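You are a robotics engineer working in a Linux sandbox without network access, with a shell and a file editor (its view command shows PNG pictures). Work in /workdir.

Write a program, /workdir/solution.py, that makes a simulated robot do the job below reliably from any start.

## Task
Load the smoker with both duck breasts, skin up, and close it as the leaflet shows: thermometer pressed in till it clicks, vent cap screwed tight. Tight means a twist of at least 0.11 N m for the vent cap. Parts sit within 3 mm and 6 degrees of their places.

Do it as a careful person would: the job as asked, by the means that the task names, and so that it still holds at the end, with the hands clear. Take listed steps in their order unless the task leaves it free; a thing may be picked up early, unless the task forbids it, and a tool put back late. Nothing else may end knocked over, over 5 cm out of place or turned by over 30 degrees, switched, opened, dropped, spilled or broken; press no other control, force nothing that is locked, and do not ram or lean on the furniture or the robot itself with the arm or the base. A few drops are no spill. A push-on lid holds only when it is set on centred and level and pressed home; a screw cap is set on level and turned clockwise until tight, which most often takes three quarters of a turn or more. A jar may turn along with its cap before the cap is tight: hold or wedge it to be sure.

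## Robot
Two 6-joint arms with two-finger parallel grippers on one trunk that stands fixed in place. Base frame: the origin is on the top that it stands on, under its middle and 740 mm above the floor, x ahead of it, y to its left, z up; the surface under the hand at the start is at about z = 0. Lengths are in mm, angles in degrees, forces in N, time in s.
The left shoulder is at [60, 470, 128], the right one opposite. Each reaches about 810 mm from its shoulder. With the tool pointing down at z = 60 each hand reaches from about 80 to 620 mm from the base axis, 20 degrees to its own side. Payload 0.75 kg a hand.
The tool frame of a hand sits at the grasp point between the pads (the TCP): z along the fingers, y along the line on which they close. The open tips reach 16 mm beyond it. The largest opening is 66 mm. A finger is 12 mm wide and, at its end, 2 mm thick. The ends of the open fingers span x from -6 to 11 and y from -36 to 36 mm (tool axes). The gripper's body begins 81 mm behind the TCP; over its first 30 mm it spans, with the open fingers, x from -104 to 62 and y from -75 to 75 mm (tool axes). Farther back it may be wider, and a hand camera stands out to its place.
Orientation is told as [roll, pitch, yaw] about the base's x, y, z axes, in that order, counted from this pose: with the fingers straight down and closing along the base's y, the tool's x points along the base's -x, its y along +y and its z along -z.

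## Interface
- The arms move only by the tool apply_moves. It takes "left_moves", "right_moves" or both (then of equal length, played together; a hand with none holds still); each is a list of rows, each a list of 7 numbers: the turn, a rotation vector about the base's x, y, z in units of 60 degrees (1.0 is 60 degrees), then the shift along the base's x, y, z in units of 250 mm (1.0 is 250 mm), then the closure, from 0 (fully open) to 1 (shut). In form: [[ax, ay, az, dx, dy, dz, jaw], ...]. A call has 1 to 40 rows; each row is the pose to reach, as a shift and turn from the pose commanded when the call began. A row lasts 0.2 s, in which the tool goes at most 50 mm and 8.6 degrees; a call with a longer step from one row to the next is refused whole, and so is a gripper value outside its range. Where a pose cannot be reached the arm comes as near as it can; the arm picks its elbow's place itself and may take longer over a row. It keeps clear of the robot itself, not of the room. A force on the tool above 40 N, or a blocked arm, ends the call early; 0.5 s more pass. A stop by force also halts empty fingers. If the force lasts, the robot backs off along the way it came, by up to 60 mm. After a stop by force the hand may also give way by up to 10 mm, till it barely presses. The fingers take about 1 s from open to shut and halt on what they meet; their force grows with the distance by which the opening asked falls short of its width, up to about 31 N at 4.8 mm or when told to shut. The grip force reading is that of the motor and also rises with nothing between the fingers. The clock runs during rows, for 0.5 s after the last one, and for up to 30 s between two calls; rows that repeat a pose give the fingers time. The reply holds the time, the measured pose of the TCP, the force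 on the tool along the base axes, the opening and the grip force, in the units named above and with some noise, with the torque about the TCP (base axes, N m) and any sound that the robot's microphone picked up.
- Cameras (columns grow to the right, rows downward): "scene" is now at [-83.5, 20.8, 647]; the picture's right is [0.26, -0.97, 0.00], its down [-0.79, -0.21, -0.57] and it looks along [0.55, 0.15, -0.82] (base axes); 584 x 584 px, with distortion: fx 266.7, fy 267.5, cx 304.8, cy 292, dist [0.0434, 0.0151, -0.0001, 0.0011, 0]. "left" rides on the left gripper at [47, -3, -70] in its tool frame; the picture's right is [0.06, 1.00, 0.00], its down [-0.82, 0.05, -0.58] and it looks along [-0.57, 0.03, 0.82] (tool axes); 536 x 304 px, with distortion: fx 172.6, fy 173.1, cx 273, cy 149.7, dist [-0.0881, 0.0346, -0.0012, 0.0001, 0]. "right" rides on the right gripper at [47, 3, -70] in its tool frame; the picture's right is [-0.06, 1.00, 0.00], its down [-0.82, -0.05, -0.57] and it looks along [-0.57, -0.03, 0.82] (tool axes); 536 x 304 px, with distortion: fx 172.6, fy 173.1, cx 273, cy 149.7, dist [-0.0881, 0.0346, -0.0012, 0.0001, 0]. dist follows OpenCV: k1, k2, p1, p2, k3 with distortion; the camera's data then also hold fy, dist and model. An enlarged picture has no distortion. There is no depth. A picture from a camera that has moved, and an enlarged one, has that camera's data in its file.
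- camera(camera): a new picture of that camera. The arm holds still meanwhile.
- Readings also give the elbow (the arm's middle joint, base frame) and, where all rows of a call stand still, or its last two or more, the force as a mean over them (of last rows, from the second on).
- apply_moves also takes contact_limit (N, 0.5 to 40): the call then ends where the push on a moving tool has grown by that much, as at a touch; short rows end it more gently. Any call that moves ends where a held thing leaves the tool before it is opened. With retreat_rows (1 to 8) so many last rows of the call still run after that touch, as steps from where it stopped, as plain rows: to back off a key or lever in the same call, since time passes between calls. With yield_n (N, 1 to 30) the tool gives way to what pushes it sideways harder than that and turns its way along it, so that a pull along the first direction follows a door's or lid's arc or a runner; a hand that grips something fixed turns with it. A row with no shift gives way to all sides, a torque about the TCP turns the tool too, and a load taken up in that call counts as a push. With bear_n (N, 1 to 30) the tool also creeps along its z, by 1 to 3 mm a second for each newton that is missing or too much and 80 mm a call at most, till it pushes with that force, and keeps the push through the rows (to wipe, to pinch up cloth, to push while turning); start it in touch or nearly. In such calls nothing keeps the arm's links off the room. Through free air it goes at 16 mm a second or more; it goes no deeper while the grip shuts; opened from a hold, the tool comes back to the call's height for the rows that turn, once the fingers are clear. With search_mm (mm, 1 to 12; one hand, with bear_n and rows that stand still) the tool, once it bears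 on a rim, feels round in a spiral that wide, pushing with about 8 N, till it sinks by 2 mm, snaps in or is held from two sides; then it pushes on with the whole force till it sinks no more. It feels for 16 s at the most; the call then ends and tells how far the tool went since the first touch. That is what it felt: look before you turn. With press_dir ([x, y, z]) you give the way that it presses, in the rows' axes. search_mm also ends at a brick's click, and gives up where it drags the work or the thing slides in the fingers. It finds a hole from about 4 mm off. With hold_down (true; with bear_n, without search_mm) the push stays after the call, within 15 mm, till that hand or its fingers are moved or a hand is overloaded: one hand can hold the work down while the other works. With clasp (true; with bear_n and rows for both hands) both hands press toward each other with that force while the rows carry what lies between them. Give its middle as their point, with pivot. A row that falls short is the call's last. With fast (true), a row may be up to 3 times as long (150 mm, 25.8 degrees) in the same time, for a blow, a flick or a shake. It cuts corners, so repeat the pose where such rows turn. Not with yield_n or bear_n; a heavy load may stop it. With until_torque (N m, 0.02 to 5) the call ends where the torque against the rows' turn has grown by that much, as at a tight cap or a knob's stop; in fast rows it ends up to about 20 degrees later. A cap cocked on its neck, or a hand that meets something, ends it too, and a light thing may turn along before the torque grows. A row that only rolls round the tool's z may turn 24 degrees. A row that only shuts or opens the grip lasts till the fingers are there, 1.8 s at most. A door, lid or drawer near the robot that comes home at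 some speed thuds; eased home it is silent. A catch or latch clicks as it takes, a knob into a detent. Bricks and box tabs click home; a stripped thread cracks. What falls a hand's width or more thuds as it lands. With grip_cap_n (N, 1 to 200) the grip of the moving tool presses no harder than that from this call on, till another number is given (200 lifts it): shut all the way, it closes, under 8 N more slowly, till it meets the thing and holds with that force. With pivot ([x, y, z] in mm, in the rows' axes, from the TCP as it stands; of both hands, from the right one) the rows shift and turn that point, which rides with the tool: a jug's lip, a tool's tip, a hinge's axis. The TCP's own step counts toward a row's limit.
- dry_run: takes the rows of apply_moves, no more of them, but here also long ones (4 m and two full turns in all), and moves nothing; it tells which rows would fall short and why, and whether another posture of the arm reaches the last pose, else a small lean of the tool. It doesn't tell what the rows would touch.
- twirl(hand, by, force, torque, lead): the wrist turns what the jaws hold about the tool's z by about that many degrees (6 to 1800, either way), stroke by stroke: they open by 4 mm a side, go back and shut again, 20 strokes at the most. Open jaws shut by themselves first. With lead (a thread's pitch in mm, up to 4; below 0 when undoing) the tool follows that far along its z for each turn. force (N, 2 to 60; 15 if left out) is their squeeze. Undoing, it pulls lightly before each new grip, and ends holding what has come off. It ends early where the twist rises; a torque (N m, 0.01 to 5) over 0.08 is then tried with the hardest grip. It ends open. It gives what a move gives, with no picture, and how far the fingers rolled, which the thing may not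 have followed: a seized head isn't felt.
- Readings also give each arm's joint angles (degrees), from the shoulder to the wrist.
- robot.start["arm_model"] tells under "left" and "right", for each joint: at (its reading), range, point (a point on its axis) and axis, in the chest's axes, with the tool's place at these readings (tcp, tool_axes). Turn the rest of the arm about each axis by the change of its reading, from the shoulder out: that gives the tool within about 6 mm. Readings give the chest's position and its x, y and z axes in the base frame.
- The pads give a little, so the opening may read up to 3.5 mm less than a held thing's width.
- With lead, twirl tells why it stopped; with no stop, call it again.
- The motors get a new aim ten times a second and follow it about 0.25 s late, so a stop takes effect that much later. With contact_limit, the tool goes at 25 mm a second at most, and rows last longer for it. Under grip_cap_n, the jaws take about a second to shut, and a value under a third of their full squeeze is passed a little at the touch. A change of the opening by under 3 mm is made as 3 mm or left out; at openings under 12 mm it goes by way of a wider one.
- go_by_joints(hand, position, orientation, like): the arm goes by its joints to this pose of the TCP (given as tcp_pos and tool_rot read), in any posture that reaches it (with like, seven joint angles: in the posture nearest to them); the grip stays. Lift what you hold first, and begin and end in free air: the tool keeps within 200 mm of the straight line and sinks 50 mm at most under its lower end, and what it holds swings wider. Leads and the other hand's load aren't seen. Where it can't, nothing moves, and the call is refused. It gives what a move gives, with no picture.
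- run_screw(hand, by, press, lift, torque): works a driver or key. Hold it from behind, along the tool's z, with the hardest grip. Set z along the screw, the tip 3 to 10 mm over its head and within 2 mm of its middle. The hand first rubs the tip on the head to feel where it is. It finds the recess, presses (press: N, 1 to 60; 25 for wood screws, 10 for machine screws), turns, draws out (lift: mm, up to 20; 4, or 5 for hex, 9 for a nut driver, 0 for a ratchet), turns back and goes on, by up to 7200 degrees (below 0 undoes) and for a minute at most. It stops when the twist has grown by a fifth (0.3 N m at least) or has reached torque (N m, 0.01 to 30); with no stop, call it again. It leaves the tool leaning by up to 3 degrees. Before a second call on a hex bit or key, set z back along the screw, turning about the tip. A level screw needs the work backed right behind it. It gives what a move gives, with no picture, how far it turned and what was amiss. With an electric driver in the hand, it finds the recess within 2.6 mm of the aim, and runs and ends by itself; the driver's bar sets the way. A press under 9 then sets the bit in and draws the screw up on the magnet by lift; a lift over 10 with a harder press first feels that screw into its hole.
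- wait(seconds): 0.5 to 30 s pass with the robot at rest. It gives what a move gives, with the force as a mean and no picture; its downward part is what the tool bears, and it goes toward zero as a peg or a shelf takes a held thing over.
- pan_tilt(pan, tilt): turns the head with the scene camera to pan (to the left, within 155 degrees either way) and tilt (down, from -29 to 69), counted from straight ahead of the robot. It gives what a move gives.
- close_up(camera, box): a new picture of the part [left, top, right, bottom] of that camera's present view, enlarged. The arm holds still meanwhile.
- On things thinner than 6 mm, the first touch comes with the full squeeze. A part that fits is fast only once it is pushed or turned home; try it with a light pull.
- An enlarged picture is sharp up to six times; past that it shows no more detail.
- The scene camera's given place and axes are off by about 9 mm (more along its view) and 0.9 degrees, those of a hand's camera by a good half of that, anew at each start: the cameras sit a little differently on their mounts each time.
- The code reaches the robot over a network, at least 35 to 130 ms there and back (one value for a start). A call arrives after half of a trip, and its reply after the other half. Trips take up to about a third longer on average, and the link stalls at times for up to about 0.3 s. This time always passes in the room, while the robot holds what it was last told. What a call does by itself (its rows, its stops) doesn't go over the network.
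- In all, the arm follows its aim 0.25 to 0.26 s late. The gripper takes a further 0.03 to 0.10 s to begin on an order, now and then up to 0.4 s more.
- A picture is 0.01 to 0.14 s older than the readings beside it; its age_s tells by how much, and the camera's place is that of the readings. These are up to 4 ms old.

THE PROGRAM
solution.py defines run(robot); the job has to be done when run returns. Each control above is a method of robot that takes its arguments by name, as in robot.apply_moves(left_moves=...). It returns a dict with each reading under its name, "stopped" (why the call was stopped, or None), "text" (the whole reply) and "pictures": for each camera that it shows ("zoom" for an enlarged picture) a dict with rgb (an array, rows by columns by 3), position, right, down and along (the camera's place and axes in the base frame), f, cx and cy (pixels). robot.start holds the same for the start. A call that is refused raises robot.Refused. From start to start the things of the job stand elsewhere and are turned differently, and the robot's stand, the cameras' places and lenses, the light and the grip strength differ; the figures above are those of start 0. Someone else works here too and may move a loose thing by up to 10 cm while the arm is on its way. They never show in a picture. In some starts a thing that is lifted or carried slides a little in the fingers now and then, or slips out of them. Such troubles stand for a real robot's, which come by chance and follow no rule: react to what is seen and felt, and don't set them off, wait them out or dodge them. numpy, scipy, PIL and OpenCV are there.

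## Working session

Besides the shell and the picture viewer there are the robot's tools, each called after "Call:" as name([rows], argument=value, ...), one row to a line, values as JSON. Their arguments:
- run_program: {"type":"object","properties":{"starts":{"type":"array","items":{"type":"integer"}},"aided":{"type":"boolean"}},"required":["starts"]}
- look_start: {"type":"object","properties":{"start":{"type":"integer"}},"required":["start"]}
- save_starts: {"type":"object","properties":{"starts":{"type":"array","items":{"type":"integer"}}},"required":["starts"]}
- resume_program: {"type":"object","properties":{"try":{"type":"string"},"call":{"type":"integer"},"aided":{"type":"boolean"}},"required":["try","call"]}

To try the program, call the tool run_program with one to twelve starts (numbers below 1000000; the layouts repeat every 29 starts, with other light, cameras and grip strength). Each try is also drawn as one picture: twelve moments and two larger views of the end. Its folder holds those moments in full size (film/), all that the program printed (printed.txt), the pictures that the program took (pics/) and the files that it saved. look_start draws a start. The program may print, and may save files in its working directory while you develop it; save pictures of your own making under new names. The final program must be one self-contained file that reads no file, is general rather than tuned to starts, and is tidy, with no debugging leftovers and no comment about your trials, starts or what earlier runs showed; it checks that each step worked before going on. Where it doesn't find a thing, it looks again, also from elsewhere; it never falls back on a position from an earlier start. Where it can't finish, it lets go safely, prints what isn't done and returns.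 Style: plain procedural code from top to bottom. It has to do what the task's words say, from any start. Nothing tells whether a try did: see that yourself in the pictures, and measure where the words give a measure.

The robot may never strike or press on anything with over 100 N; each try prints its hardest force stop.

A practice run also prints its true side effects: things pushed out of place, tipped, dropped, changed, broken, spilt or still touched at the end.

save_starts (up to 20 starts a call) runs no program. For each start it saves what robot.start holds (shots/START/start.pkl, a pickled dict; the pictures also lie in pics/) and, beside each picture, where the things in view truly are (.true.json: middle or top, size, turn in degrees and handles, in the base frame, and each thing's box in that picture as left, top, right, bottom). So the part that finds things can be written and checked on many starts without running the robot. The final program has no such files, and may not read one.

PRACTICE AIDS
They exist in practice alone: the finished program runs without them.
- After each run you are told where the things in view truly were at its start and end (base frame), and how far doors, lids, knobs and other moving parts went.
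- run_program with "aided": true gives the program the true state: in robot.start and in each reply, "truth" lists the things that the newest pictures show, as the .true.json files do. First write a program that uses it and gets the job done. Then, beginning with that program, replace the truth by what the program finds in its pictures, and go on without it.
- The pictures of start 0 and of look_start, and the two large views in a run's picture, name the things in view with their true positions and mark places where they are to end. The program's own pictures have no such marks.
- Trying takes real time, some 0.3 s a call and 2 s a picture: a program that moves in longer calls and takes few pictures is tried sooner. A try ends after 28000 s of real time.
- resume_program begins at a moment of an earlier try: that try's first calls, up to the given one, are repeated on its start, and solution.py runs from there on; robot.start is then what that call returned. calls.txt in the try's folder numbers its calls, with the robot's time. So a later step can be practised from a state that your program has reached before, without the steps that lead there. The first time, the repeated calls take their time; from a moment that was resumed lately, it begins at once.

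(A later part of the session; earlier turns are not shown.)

Call:
run_program(starts=[99,111,128,140,100,88,103], aided=true)

```text
start 99: the program ran to its end; ended at 312 s after 334 calls; force stops 1, the hardest at 57 N; side effects: sm vent is still touched; picture: runs/014_start99/film.png
truly, at the start (base frame, mm): smoker pan middle [351.0, 14.0, 47.0], turned -19.0 degrees; steel cup middle [236.0, 225.0, 17.0], turned -103.0 degrees; oak chip puck middle [404.0, 232.0, 19.0], turned -96.0 degrees; drip tray middle [288.0, 395.0, 20.0], turned -89.0 degrees; wire rack middle [453.0, 399.0, 37.0], turned -89.0 degrees; duck breast middle [280.0, -265.0, 22.0], turned -85.0 degrees; duck breast middle [280.0, -355.0, 22.0], turned -93.0 degrees; smoker lid middle [443.0, -290.0, 29.0], turned -90.0 degrees; dial thermometer middle [263.0, -430.0, 35.0], turned -90.0 degrees; vent cap middle [125.0, -333.0, 9.0], turned -83.0 degrees; duck board middle [373.0, -310.0, 22.0], turned -90.0 degrees; rack board middle [367.0, 352.0, 5.0], turned -89.0 degrees; smoker leaflet middle [643.0, 20.0, 133.0], turned -90.0 degrees; blue tea towel middle [324.0, -589.0, 27.0], its own corners [[218.0, -520.0, 1.0], [353.0, -593.0, 1.0], [464.0, -575.0, 4.0], [229.0, -560.0, 38.0]], 15% lying open
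truly, at the end (base frame, mm): smoker pan middle [365.0, 75.0, 47.0], turned -40.0 degrees; steel cup middle [241.0, 256.0, 17.0], turned -103.0 degrees; oak chip puck middle [409.0, 261.0, 19.0], turned -97.0 degrees; drip tray middle [295.0, 425.0, 20.0], turned -89.0 degrees; wire rack middle [460.0, 427.0, 37.0], turned -89.0 degrees; duck breast middle [280.0, -264.0, 22.0], turned -85.0 degrees; duck breast middle [280.0, -354.0, 22.0], turned -93.0 degrees; smoker lid middle [366.0, 76.0, 107.0], turned -40.0 degrees; dial thermometer middle [441.0, 12.0, 105.0], turned -63.0 degrees; vent cap middle [254.0, -466.0, 268.0], turned -135.0 degrees; blue tea towel middle [324.0, -589.0, 27.0], its own corners [[218.0, -520.0, 1.0], [353.0, -593.0, 1.0], [464.0, -575.0, 4.0], [229.0, -560.0, 38.0]], 15% lying open; rack board middle [373.0, 382.0, 5.0], turned -89.0 degrees; duck board middle [373.0, -309.0, 22.0], turned -90.0 degrees

start 111: the program ran to its end; ended at 399 s after 360 calls; force stops 0; side effects: none; picture: runs/014_start111/film.png
truly, at the start (base frame, mm): smoker pan middle [340.0, -12.0, 47.0], turned -13.0 degrees; steel cup middle [216.0, 187.0, 17.0], turned 139.0 degrees; oak chip puck middle [370.0, 174.0, 19.0], turned -56.0 degrees; drip tray middle [291.0, 367.0, 20.0], turned -92.0 degrees; wire rack middle [456.0, 362.0, 37.0], turned -92.0 degrees; duck breast middle [280.0, -315.0, 22.0], turned -85.0 degrees; duck breast middle [280.0, -405.0, 22.0], turned -93.0 degrees; smoker lid middle [443.0, -340.0, 29.0], turned -90.0 degrees; dial thermometer middle [263.0, -480.0, 35.0], turned -90.0 degrees; vent cap middle [153.0, -210.0, 9.0], turned -41.0 degrees; duck board middle [373.0, -360.0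, 22.0], turned -90.0 degrees; rack board middle [368.0, 320.0, 5.0], turned -92.0 degrees; smoker leaflet middle [652.0, -11.0, 133.0], turned -90.0 degrees
truly, at the end (base frame, mm): smoker pan middle [337.0, -17.0, 47.0], turned -12.0 degrees; steel cup middle [216.0, 187.0, 17.0], turned 139.0 degrees; oak chip puck middle [370.0, 174.0, 19.0], turned -56.0 degrees; drip tray middle [291.0, 367.0, 20.0], turned -92.0 degrees; wire rack middle [456.0, 362.0, 37.0], turned -92.0 degrees; duck breast middle [281.0, -312.0, 22.0], turned -85.0 degrees; duck breast middle [281.0, -402.0, 22.0], turned -93.0 degrees; smoker lid middle [332.0, -15.0, 110.0], turned -12.0 degrees; dial thermometer middle [428.0, -35.0, 110.0], turned -49.0 degrees; vent cap middle [246.0, 3.0, 115.0], turned 136.0 degrees; rack board middle [368.0, 320.0, 5.0], turned -92.0 degrees; blue tea towel middle [324.0, -639.0, 27.0], its own corners [[218.0, -570.0, 1.0], [353.0, -643.0, 1.0], [464.0, -625.0, 4.0], [229.0, -610.0, 38.0]], 15% lying open; duck board middle [374.0, -357.0, 22.0], turned -90.0 degrees

start 128: the program ran to its end; ended at 222 s after 190 calls; force stops 0; side effects: sm vent is still touched; picture: runs/014_start128/film.png
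truly, at the start (base frame, mm): smoker pan middle [351.0, 14.0, 47.0], turned -18.0 degrees; steel cup middle [236.0, 225.0, 17.0], turned -103.0 degrees; oak chip puck middle [404.0, 232.0, 19.0], turned -96.0 degrees; drip tray middle [288.0, 395.0, 20.0], turned -89.0 degrees; wire rack middle [453.0, 399.0, 37.0], turned -89.0 degrees; duck breast middle [280.0, -265.0, 22.0], turned -85.0 degrees; duck breast middle [280.0, -355.0, 22.0], turned -93.0 degrees; smoker lid middle [443.0, -290.0, 29.0], turned -90.0 degrees; dial thermometer middle [263.0, -430.0, 35.0], turned -90.0 degrees; vent cap middle [125.0, -333.0, 9.0], turned -83.0 degrees; duck board middle [373.0, -310.0, 22.0], turned -90.0 degrees; smoker leaflet middle [643.0, 20.0, 133.0], turned -90.0 degrees; rack board middle [367.0, 352.0, 5.0], turned -89.0 degrees
truly, at the end (base frame, mm): smoker pan middle [366.0, 65.0, 47.0], turned -36.0 degrees; steel cup middle [238.0, 242.0, 17.0], turned -103.0 degrees; oak chip puck middle [406.0, 248.0, 19.0], turned -97.0 degrees; drip tray middle [292.0, 412.0, 20.0], turned -89.0 degrees; wire rack middle [457.0, 415.0, 37.0], turned -89.0 degrees; duck breast middle [282.0, -259.0, 22.0], turned -86.0 degrees; duck breast middle [281.0, -349.0, 22.0], turned -94.0 degrees; smoker lid middle [367.0, 66.0, 107.0], turned -36.0 degrees; dial thermometer middle [446.0, 8.0, 110.0], turned -66.0 degrees; vent cap middle [263.0, -468.0, 272.0], turned -116.0 degrees; blue tea towel middle [324.0, -589.0, 27.0], its own corners [[218.0, -519.0, 1.0], [353.0, -593.0, 1.0], [464.0, -575.0, 4.0], [230.0, -560.0, 38.0]], 15% lying open; rack board middle [370.0, 369.0, 5.0], turned -89.0 degrees; duck board middle [374.0, -305.0, 22.0], turned -91.0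 degrees

start 140: the program ran to its end; ended at 423 s after 391 calls; force stops 0; side effects: none; picture: runs/014_start140/film.png
truly, at the start (base frame, mm): smoker pan middle [340.0, -12.0, 47.0], turned -13.0 degrees; steel cup middle [216.0, 187.0, 17.0], turned 139.0 degrees; oak chip puck middle [370.0, 174.0, 19.0], turned -56.0 degrees; drip tray middle [291.0, 367.0, 20.0], turned -92.0 degrees; wire rack middle [456.0, 362.0, 37.0], turned -92.0 degrees; duck breast middle [280.0, -315.0, 22.0], turned -85.0 degrees; duck breast middle [280.0, -405.0, 22.0], turned -93.0 degrees; smoker lid middle [443.0, -340.0, 29.0], turned -90.0 degrees; dial thermometer middle [263.0, -480.0, 35.0], turned -90.0 degrees; vent cap middle [153.0, -210.0, 9.0], turned -41.0 degrees; duck board middle [373.0, -360.0, 22.0], turned -90.0 degrees; rack board middle [368.0, 320.0, 5.0], turned -92.0 degrees; smoker leaflet middle [652.0, -11.0, 133.0], turned -90.0 degrees
truly, at the end (base frame, mm): smoker pan middle [340.0, -12.0, 47.0], turned -13.0 degrees; steel cup middle [216.0, 187.0, 17.0], turned 139.0 degrees; oak chip puck middle [370.0, 174.0, 19.0], turned -56.0 degrees; drip tray middle [291.0, 367.0, 20.0], turned -92.0 degrees; wire rack middle [456.0, 362.0, 37.0], turned -92.0 degrees; duck breast middle [295.0, -286.0, 22.0], turned -87.0 degrees; duck breast middle [293.0, -376.0, 22.0], turned -95.0 degrees; smoker lid middle [339.0, -13.0, 107.0], turned -13.0 degrees; dial thermometer middle [435.0, -36.0, 109.0], turned -36.0 degrees; vent cap middle [254.0, 7.0, 108.0], turned 135.0 degrees; blue tea towel middle [324.0, -639.0, 27.0], its own corners [[218.0, -570.0, 1.0], [353.0, -643.0, 1.0], [464.0, -625.0, 4.0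], [229.0, -610.0, 38.0]], 15% lying open; duck board middle [387.0, -333.0, 22.0], turned -92.0 degrees; rack board middle [368.0, 320.0, 5.0], turned -92.0 degrees

start 100: the program ran to its end; ended at 405 s after 366 calls; force stops 0; side effects: none; picture: runs/014_start100/film.png
truly, at the start (base frame, mm): smoker pan middle [383.0, 34.0, 47.0], turned 1.0 degrees; steel cup middle [224.0, 235.0, 17.0], turned 128.0 degrees; oak chip puck middle [433.0, 250.0, 19.0], turned 168.0 degrees; drip tray middle [293.0, 406.0, 20.0], turned -89.0 degrees; wire rack middle [458.0, 408.0, 37.0], turned -89.0 degrees; duck breast middle [280.0, -265.0, 22.0], turned -85.0 degrees; duck breast middle [137.0, -271.0, 13.0], turned 168.0 degrees; smoker lid middle [477.0, -351.0, 29.0], turned 72.0 degrees; dial thermometer middle [263.0, -430.0, 35.0], turned -90.0 degrees; vent cap middle [174.0, -152.0, 9.0], turned -41.0 degrees; duck board middle [373.0, -310.0, 22.0], turned -90.0 degrees; smoker leaflet middle [643.0, 20.0, 133.0], turned -90.0 degrees; rack board middle [372.0, 362.0, 5.0], turned -89.0 degrees
truly, at the end (base frame, mm): smoker pan middle [383.0, 34.0, 47.0], turned 2.0 degrees; steel cup middle [224.0, 235.0, 17.0], turned 128.0 degrees; oak chip puck middle [433.0, 250.0, 19.0], turned 168.0 degrees; drip tray middle [293.0, 406.0, 20.0], turned -89.0 degrees; wire rack middle [458.0, 408.0, 37.0], turned -89.0 degrees; duck breast middle [280.0, -265.0, 22.0], turned -85.0 degrees; duck breast middle [137.0, -271.0, 13.0], turned 168.0 degrees; smoker lid middle [384.0, 34.0, 107.0], turned 1.0 degrees; dial thermometer middle [482.0, 36.0, 110.0], turned -127.0 degrees; vent cap middle [296.0, 33.0, 108.0], turned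 126.0 degrees; blue tea towel middle [324.0, -589.0, 27.0], its own corners [[218.0, -520.0, 1.0], [353.0, -593.0, 1.0], [464.0, -575.0, 4.0], [229.0, -560.0, 38.0]], 15% lying open; rack board middle [372.0, 362.0, 5.0], turned -89.0 degrees; duck board middle [374.0, -310.0, 22.0], turned -90.0 degrees

start 88: the program ran to its end; ended at 585 s after 625 calls; force stops 0; side effects: none; picture: runs/014_start88/film.png
truly, at the start (base frame, mm): smoker pan middle [324.0, 10.0, 47.0], turned 161.0 degrees; steel cup middle [270.0, 220.0, 17.0], turned 68.0 degrees; oak chip puck middle [444.0, 218.0, 19.0], turned 156.0 degrees; drip tray middle [277.0, 409.0, 20.0], turned -87.0 degrees; wire rack middle [442.0, 419.0, 37.0], turned -87.0 degrees; duck breast middle [239.0, -270.0, 22.0], turned -91.0 degrees; duck breast middle [270.0, -364.0, 22.0], turned -90.0 degrees; smoker lid middle [430.0, -290.0, 29.0], turned -87.0 degrees; dial thermometer middle [257.0, -439.0, 35.0], turned -87.0 degrees; vent cap middle [217.0, -205.0, 18.0], turned 34.0 degrees; duck board middle [361.0, -314.0, 22.0], turned -87.0 degrees; smoker leaflet middle [641.0, 5.0, 133.0], turned -91.0 degrees; rack board middle [357.0, 369.0, 5.0], turned -87.0 degrees; blue tea towel middle [324.0, -589.0, 27.0], its own corners [[218.0, -520.0, 1.0], [353.0, -593.0, 1.0], [464.0, -575.0, 4.0], [229.0, -560.0, 38.0]], 15% lying open
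truly, at the end (base frame, mm): smoker pan middle [323.0, 11.0, 47.0], turned 161.0 degrees; steel cup middle [270.0, 220.0, 17.0], turned 68.0 degrees; oak chip puck middle [444.0, 218.0, 19.0], turned 156.0 degrees; drip tray middle [277.0, 409.0, 20.0], turned -87.0 degrees; wire rack middle [442.0, 419.0, 37.0], turned -87.0 degrees; duck breast middle [250.0, -241.0, 22.0], turned -92.0 degrees; duck breast middle [280.0, -335.0, 22.0], turned -91.0 degrees; smoker lid middle [322.0, 11.0, 107.0], turned -19.0 degrees; dial thermometer middle [415.0, -21.0, 106.0], turned -56.0 degrees; vent cap middle [239.0, 40.0, 108.0], turned -149.0 degrees; blue tea towel middle [324.0, -589.0, 27.0], its own corners [[218.0, -520.0, 1.0], [353.0, -593.0, 1.0], [464.0, -575.0, 4.0], [229.0, -560.0, 38.0]], 15% lying open; rack board middle [357.0, 369.0, 5.0], turned -87.0 degrees; duck board middle [372.0, -287.0, 22.0], turned -88.0 degrees

start 103: the program ran to its end; ended at 258 s after 264 calls; force stops 0; side effects: none; picture: runs/014_start103/film.png
truly, at the start (base frame, mm): smoker pan middle [328.0, 140.0, 47.0], turned -10.0 degrees; steel cup middle [220.0, 311.0, 17.0], turned -12.0 degrees; oak chip puck middle [335.0, 345.0, 19.0], turned 84.0 degrees; drip tray middle [294.0, 505.0, 20.0], turned -91.0 degrees; wire rack middle [459.0, 502.0, 37.0], turned -91.0 degrees; duck breast middle [280.0, -165.0, 22.0], turned -85.0 degrees; duck breast middle [165.0, -265.0, 13.0], turned -5.0 degrees; smoker lid middle [443.0, -190.0, 29.0], turned -90.0 degrees; dial thermometer middle [263.0, -330.0, 35.0], turned -90.0 degrees; vent cap middle [166.0, -87.0, 9.0], turned 41.0 degrees; duck board middle [373.0, -210.0, 22.0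], turned -90.0 degrees; smoker leaflet middle [642.0, 140.0, 133.0], turned -90.0 degrees; rack board middle [371.0, 459.0, 5.0], turned -91.0 degrees
truly, at the end (base frame, mm): smoker pan middle [328.0, 140.0, 47.0], turned -10.0 degrees; steel cup middle [220.0, 311.0, 17.0], turned -12.0 degrees; oak chip puck middle [335.0, 345.0, 19.0], turned 84.0 degrees; drip tray middle [328.0, 141.0, 41.0], turned 170.0 degrees; wire rack middle [329.0, 140.0, 62.0], turned 170.0 degrees; duck breast middle [281.0, 149.0, 75.0], turned -11.0 degrees; duck breast middle [378.0, 133.0, 75.0], turned 168.0 degrees; smoker lid middle [443.0, -190.0, 29.0], turned -90.0 degrees; dial thermometer middle [263.0, -330.0, 35.0], turned -90.0 degrees; vent cap middle [166.0, -87.0, 9.0], turned 41.0 degrees; blue tea towel middle [324.0, -489.0, 27.0], its own corners [[218.0, -420.0, 1.0], [353.0, -493.0, 1.0], [464.0, -475.0, 4.0], [229.0, -460.0, 38.0]], 15% lying open; rack board middle [371.0, 459.0, 5.0], turned -91.0 degrees; duck board middle [373.0, -210.0, 22.0], turned -90.0 degrees
```

```bash
cd /workdir; ls dev dev/src; wc -l dev/src/*.py; ls runs | tail -20
```

```text
dev:
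__pycache__
a1.py
a2.py
allv.pkl
armerr.pkl
base0.py
build.sh
d_pan.py
d_sec.py
d_tray.py
dims.py
exp1.py
exp2.py
exp3.py
exp4.py
fit0.py
harness.py
m_arm.py
m_fing.py
m_pan.py
m_pan2.py
m_pan3.py
m_parts.py
mont.py
off.py
ov.py
prog.py
src
sv.py
t_ekf.py
t_plan.py
v_ims.py
v_mask.py
vv.py

dev/src:
10_base.py
20_shapes.py
30_belief.py
40_fit.py
50_move.py
60_plan.py
70_act.py
   94 dev/src/10_base.py
  158 dev/src/20_shapes.py
  139 dev/src/30_belief.py
  191 dev/src/40_fit.py
  118 dev/src/50_move.py
  162 dev/src/60_plan.py
  120 dev/src/70_act.py
  982 total
008_start54
008_start55
009_start0
010_start18
010_start21
011_start21
012_start24
013_start41
013_start45
013_start53
013_start70
013_start74
013_start82
014_start100
014_start103
014_start111
014_start128
014_start140
014_start88
014_start99
```

```bash
cd /workdir/dev; cat src/10_base.py src/20_shapes.py
```

```text
"""Loads the stovetop smoker and closes it in the order that its leaflet shows.

Parts are found by fitting their edges to the pictures. One Kalman filter holds the parts' poses
together with the errors of the arms and cameras, so every picture also calibrates the robot.
Lengths are in mm, angles in degrees, poses are 4 x 4 matrices.
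"""
import itertools

import cv2
import numpy as np

HANDS = ('left', 'right')
PARTS = ('pan', 'cup', 'puck', 'tray', 'rack', 'duck1', 'duck2', 'lid', 'thermometer', 'cap')
state = {}
inv, norm = np.linalg.inv, np.linalg.norm


# ---------------------------------------------------------------- poses

def turn(x=0.0, y=0.0, z=0.0):
    T = np.eye(4)
    T[:3, :3] = cv2.Rodrigues(np.radians([x, y, z]))[0]
    return T


def shift(x=0.0, y=0.0, z=0.0):
    T = np.eye(4)
    T[:3, 3] = x, y, z
    return T


def twist(d):
    return shift(*d[:3]) @ turn(*d[3:])


def untwist(T):
    return np.r_[T[:3, 3], np.degrees(cv2.Rodrigues(T[:3, :3])[0].ravel())]


def apart(A, B):
    """The distance and the angle between two poses."""
    d = untwist(inv(A) @ B)
    return norm(d[:3]), norm(d[3:])


def carry(T, points):
    return points @ T[:3, :3].T + T[:3, 3]


def unit(v):
    return v / (norm(v, axis=-1, keepdims=True) + 1e-9)


def tilt_of(T):
    return np.degrees(np.arccos(np.clip(T[2, 2], -1, 1)))


def yaw_of(T):
    return np.degrees(np.arctan2(T[1, 0] - T[0, 1], T[0, 0] + T[1, 1]))


DOWN = np.diag([-1.0, 1.0, -1.0, 1.0])


# ---------------------------------------------------------------- arms

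SHOULDER = {'left': np.array([60.0, 470.0, 128.0]), 'right': np.array([60.0, -470.0, 128.0])}
UPPER_ARM, FOREARM, HAND, ELBOW_BEND = 305.9, 300.0, 199.8, 11.3


def links(hand, q):
    """Poses of the elbow, the wrist and the tool."""
    elbow = shift(*SHOULDER[hand]) @ turn(z=q[0]) @ turn(y=q[1] + ELBOW_BEND) @ shift(z=UPPER_ARM)
    wrist = elbow @ turn(y=q[2] - ELBOW_BEND) @ shift(z=FOREARM) @ turn(z=q[3])
    return elbow, wrist, wrist @ turn(y=q[4]) @ turn(z=q[5]) @ shift(z=HAND)


def joints(hand, T):
    w = T[:3, 3] - HAND * T[:3, 2] - SHOULDER[hand]
    span = np.clip(norm(w), 50, UPPER_ARM + FOREARM - 0.01)
    base = np.degrees(np.arctan2(w[1], w[0]))
    upper = np.degrees(np.arctan2(np.hypot(w[0], w[1]), w[2])
                       - np.arccos((UPPER_ARM ** 2 + span ** 2 - FOREARM ** 2) / (2 * UPPER_ARM * span)))
    bend = 180 - np.degrees(np.arccos((UPPER_ARM ** 2 + FOREARM ** 2 - span ** 2) / (2 * UPPER_ARM * FOREARM)))
    M = (turn(z=base) @ turn(y=upper + bend)).T @ T
    wrist = np.degrees([np.arctan2(M[1, 2], M[0, 2]), np.arccos(np.clip(M[2, 2], -1, 1)), np.arctan2(M[2, 1], -M[2, 0])])
    return np.r_[base, upper - ELBOW_BEND, bend + ELBOW_BEND, wrist]


def read_pose(reply, hand):
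    roll, pitch, yaw = reply[hand + '_tool_rot']
    return shift(*reply[hand + '_tcp_pos']) @ turn(z=yaw) @ turn(y=pitch) @ turn(x=roll) @ DOWN


# ---------------------------------------------------------------- shapes
# A part's frame lies in the middle of its foot. A solid is (round, x, y, a, b, bottom, top, wall).
# An edge sample is a point, its direction and a radius: with a radius it is a rod's outline.

def block(a, b, bottom, top, wall=0.0, x=0.0, y=0.0):
    return False, x, y, a, b, bottom, top, wall


def drum(r, bottom, top, wall=0.0, x=0.0, b=None):
    return True, x, 0.0, r, b or r, bottom, top, wall


def line(a, b, count, radius=0.0):
    a, b = np.array(a, float), np.array(b, float)
    t = (np.arange(count)[:, None] + 0.5) / count
    return np.c_[a + t * (b - a), np.tile(unit(b - a), (count, 1)), np.full(count, radius)]


def rod(a, b, count, radius):
    return np.vstack([line(a, b, count, radius), line(b, a, count, radius)])


def oval(a, z, count=36, x=0.0, b=None, power=2.0, radius=0.0):
    b = b or a
    t = np.linspace(0, 2 * np.pi, 721)
    curve = np.c_[np.cos(t), np.sin(t)]
    curve = curve / (abs(curve) ** power).sum(1, keepdims=True) ** (1 / power) * [a, b]
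    length = np.r_[0, np.cumsum(norm(np.diff(curve, axis=0), axis=1))]
    i = np.searchsorted(length, (np.arange(count) + 0.5) / count * length[-1])
    return np.c_[curve[i] + [x, 0], np.full(count, z), unit(curve[i + 1] - curve[i - 1]), np.zeros(count), np.full(count, radius)]


def frame(a, b, z, radius=0.0, corner=10.0):
    sides = [line((s * (corner - a), -s * b, z), (s * (a - corner), -s * b, z), 18, radius) for s in (1, -1)]
    ends = [line((s * a, s * (corner - b), z), (s * a, s * (b - corner), z), 14, radius) for s in (1, -1)]
    return np.vstack(sides + ends)


def bead(a, b, top, radius):
    return np.vstack([frame(a - radius, b - radius, top - radius, s * radius) for s in (1, -1)])


def upright(r, bottom, top, count=4, x=0.0, y=0.0):
    return rod((x, y, bottom), (x, y, top), count, r)


VENT, GROMMET = -88.3, 98.5
SOLIDS = {
    'pan': [block(119.8, 82.3, 0, 92.8, 2.4), block(118, 80, 0, 4), drum(33, 4, 9, 4.2),
            *[block(8.4, 79, 4, 30.2, x=s * 108.8) for s in (1, -1)],
            *[block(11, 35, 73, 79.3, x=s * 131) for s in (1, -1)]],
    'cup': [drum(28, 0, 15.5, 3.2), drum(26, 0, 5)],
    'puck': [drum(23.4, 0, 19)],
    'tray': [block(112.8, 75.1, 0, 11.5, 2.2), block(112, 74, 0, 3), drum(8.8, 3, 20)],
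    'rack': [block(5, 22, 46, 56)],
    'duck': [drum(25, 0, 20, b=58), drum(15, 20, 26, b=45)],
    'lid': [block(120, 82.5, 7, 10.7), block(116, 78.5, 0, 7), drum(18.3, 21.5, 36), drum(9, 10, 22), drum(10.5, 10, 25, 3.7, VENT),
            drum(10, 10, 16, 7, GROMMET)],
    'cap': [drum(15.8, 0, 16.7)],
    'thermometer': [drum(22, 39, 49.7), drum(9, 33, 39), drum(2.4, 2, 33)],
    'holder': [drum(13, 0, 34)],
}
EDGES = {
    'pan': [bead(120, 82.5, 94, 1.3), frame(120, 82.5, 0), frame(100.4, 79.6, 4),
            oval(28.8, 4), oval(28.8, 8), oval(33, 4), oval(33, 10.5),
            *[line((s * x, -60, 30.2), (s * x, 60, 30.2), 14) for s in (1, -1) for x in (100.2, 116.7)],
            *[line((s * 142, -26, 79.3), (s * 142, 26, 79.3), 8) for s in (1, -1)]],
    'cup': [oval(28, 15.7), oval(24.5, 14.9), oval(24.5, 5), oval(28, 0), upright(28, 1, 15)],
    'puck': [oval(23.4, 19), oval(23.4, 0), upright(23.4, 1, 18)],
    'tray': [bead(113, 75.3, 12.8, 1.3), frame(109.7, 72, 3.5), frame(112.6, 74.9, 0),
             oval(7.8, 20, 20, radius=1), oval(8.8, 3, 20), upright(8.8, 4, 19)],
    'rack': [bead(101.4, 65.6, 25.3, 2), rod((0, -20, 51.3), (0, 20, 51.3), 12, 5.7),
             *[rod((x, -55, 23.3), (x, 55, 23.3), 4, 1.3) for x in (np.arange(10) - 4.5) * 18.2],
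             *[upright(2, 2, 19, 3, x, y) for x in (-99, 99) for y in (-55, 55)]],
    'duck': [oval(17.5, 12, 64, b=51, power=2.3, radius=10)],
    'lid': [frame(120, 82.5, 10.7), frame(120, 82.5, 7), oval(16.5, 35.3, 28, radius=2), oval(18.5, 21.8, 28), upright(18.5, 23, 34),
            oval(10.6, 25, 16, VENT), oval(6.7, 25.3, 16, VENT), oval(10.6, 10.7, 16, VENT),
            oval(10.1, 17, 16, GROMMET), oval(2.7, 16, 10, GROMMET), oval(10, 10.7, 16, GROMMET)],
    'cap': [oval(15.8, 16.7), oval(15.8, 0), upright(15.8, 1, 15)],
    'thermometer': [oval(22, 49.7), oval(22, 39), oval(19.8, 50), upright(22, 40, 49, 3), oval(9, 33, 16), upright(2.45, 6, 31, 10)],
    'holder': [oval(13, 34, 24), oval(13, 0, 24), upright(13, 2, 32, 8)],
}
EDGES = {kind: np.vstack(pieces) for kind, pieces in EDGES.items()}


def kind_of(name):
    return name.rstrip('12')


def finger_edges(width):
    pairs = (((7, 0, 16.3), (-1.3, 0, 16), 6), ((7.3, 1.6, 16.3), (12.9, 13.4, -10.9), 14), ((-2.4, 0, 15.9), (-17.2, 4.1, -24.9), 14))
    return np.vstack([line(*[(x, s * (width / 2 + y), z) for x, y, z in (a, b)], count) for s in (1, -1) for a, b, count in pairs])


FINGER = np.array([(8.1, 0, 16.3), (-2.4, 0, 16), (7.3, 1.6, 16.3), (-2.4, 1.6, 16), (12.9, 13.4, -11), (-11, 13.4, -11),
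                   (20, 22, -50), (-26, 22, -50), (20, 6, -50), (-26, 6.6, -50), (18, 24, -64), (18, 6, -64)])
CARRIAGE = np.array([(30, 12, -45), (30, 60, -45), (0, 25, -55), (0, 60, -55)])


def fingers(width, shape=FINGER):
    return [(shape + [0, width / 2, 0]) * [1, s, 1] for s in (1, -1)]


GRIPPER = [block(30, 75, -112, -81), block(26, 23, -140, -81, x=-80), block(10, 10, -92, -66, x=53), block(36, 32, -200, -112)]
BALL = unit(np.array([p for p in itertools.product((-1.0, 0.0, 1.0), repeat=3) if any(p)]))


def corners(solid):
    _, x, y, a, b, bottom, top, _ = solid
    return np.array(list(itertools.product((x - a, x + a), (y - b, y + b), (bottom, top))))


def distance(solids, points):
    """How far points are from the solids; below zero inside them."""
    least = np.full(len(points), np.inf)
    for is_round, x, y, a, b, bottom, top, wall in solids:
        flat = abs(points[:, :2] - [x, y])
        side = (norm(flat / [a, b], axis=1) - 1) * min(a, b) if is_round else (flat - [a, b]).max(1)
        side = np.maximum(side, -side - wall) if wall else side
        least = np.minimum(least, np.maximum(side, np.maximum(bottom - points[:, 2], points[:, 2] - top)))
    return least


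def passage(is_round, a, b, start, ray):
    """Where rays enter and leave an upright prism of endless height, as fractions of their length."""
    o, d = start[:2] / [a, b], ray[:, :2] / [a, b]
    if is_round:
        square = (d * d).sum(1) + 1e-12
        middle = -(d @ o) / square
        half = np.sqrt(np.maximum(middle ** 2 - (o @ o - 1) / square, 0))
        return middle - half, middle + half
    near, far = (-np.sign(d + 1e-12) - o) / (d + 1e-12), (np.sign(d + 1e-12) - o) / (d + 1e-12)
    return near.max(1), far.min(1)


def hidden(solids, eye, points):
    """Which points the solids hide from the eye."""
    ray = points - eye
    depth = np.zeros(len(points))
    for is_round, x, y, a, b, bottom, top, wall in solids:
        start = eye - [x, y, 0]
        levels = (np.array([[bottom + 0.3], [top - 0.3]]) - eye[2]) / (ray[:, 2] + 1e-9)
        low, high = np.maximum(levels.min(0), 0), np.minimum(levels.max(0), 1)
        for sign, inset in ((1, 0.3), (-1, wall - 0.3))[:2 if wall else 1]:
            enter, leave = passage(is_round, a - inset, b - inset, start, ray)
            depth += sign * np.maximum(np.minimum(leave, high) - np.maximum(enter, low), 0)
    return depth * norm(ray, axis=1) > 0.6


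def outline(edges, eye):
    """The points and directions of edge samples as seen from the eye."""
    points, along, radius = edges[:, :3], edges[:, 3:6], edges[:, 6:]
    back = eye - points
    back = back - along * (back * along).sum(1, keepdims=True)
    lean = np.clip(abs(radius) / norm(back, axis=1, keepdims=True), 0, 1)
    return points + radius * np.sqrt(1 - lean ** 2) * unit(np.cross(along, back)) + abs(radius) * lean * unit(back), along
```

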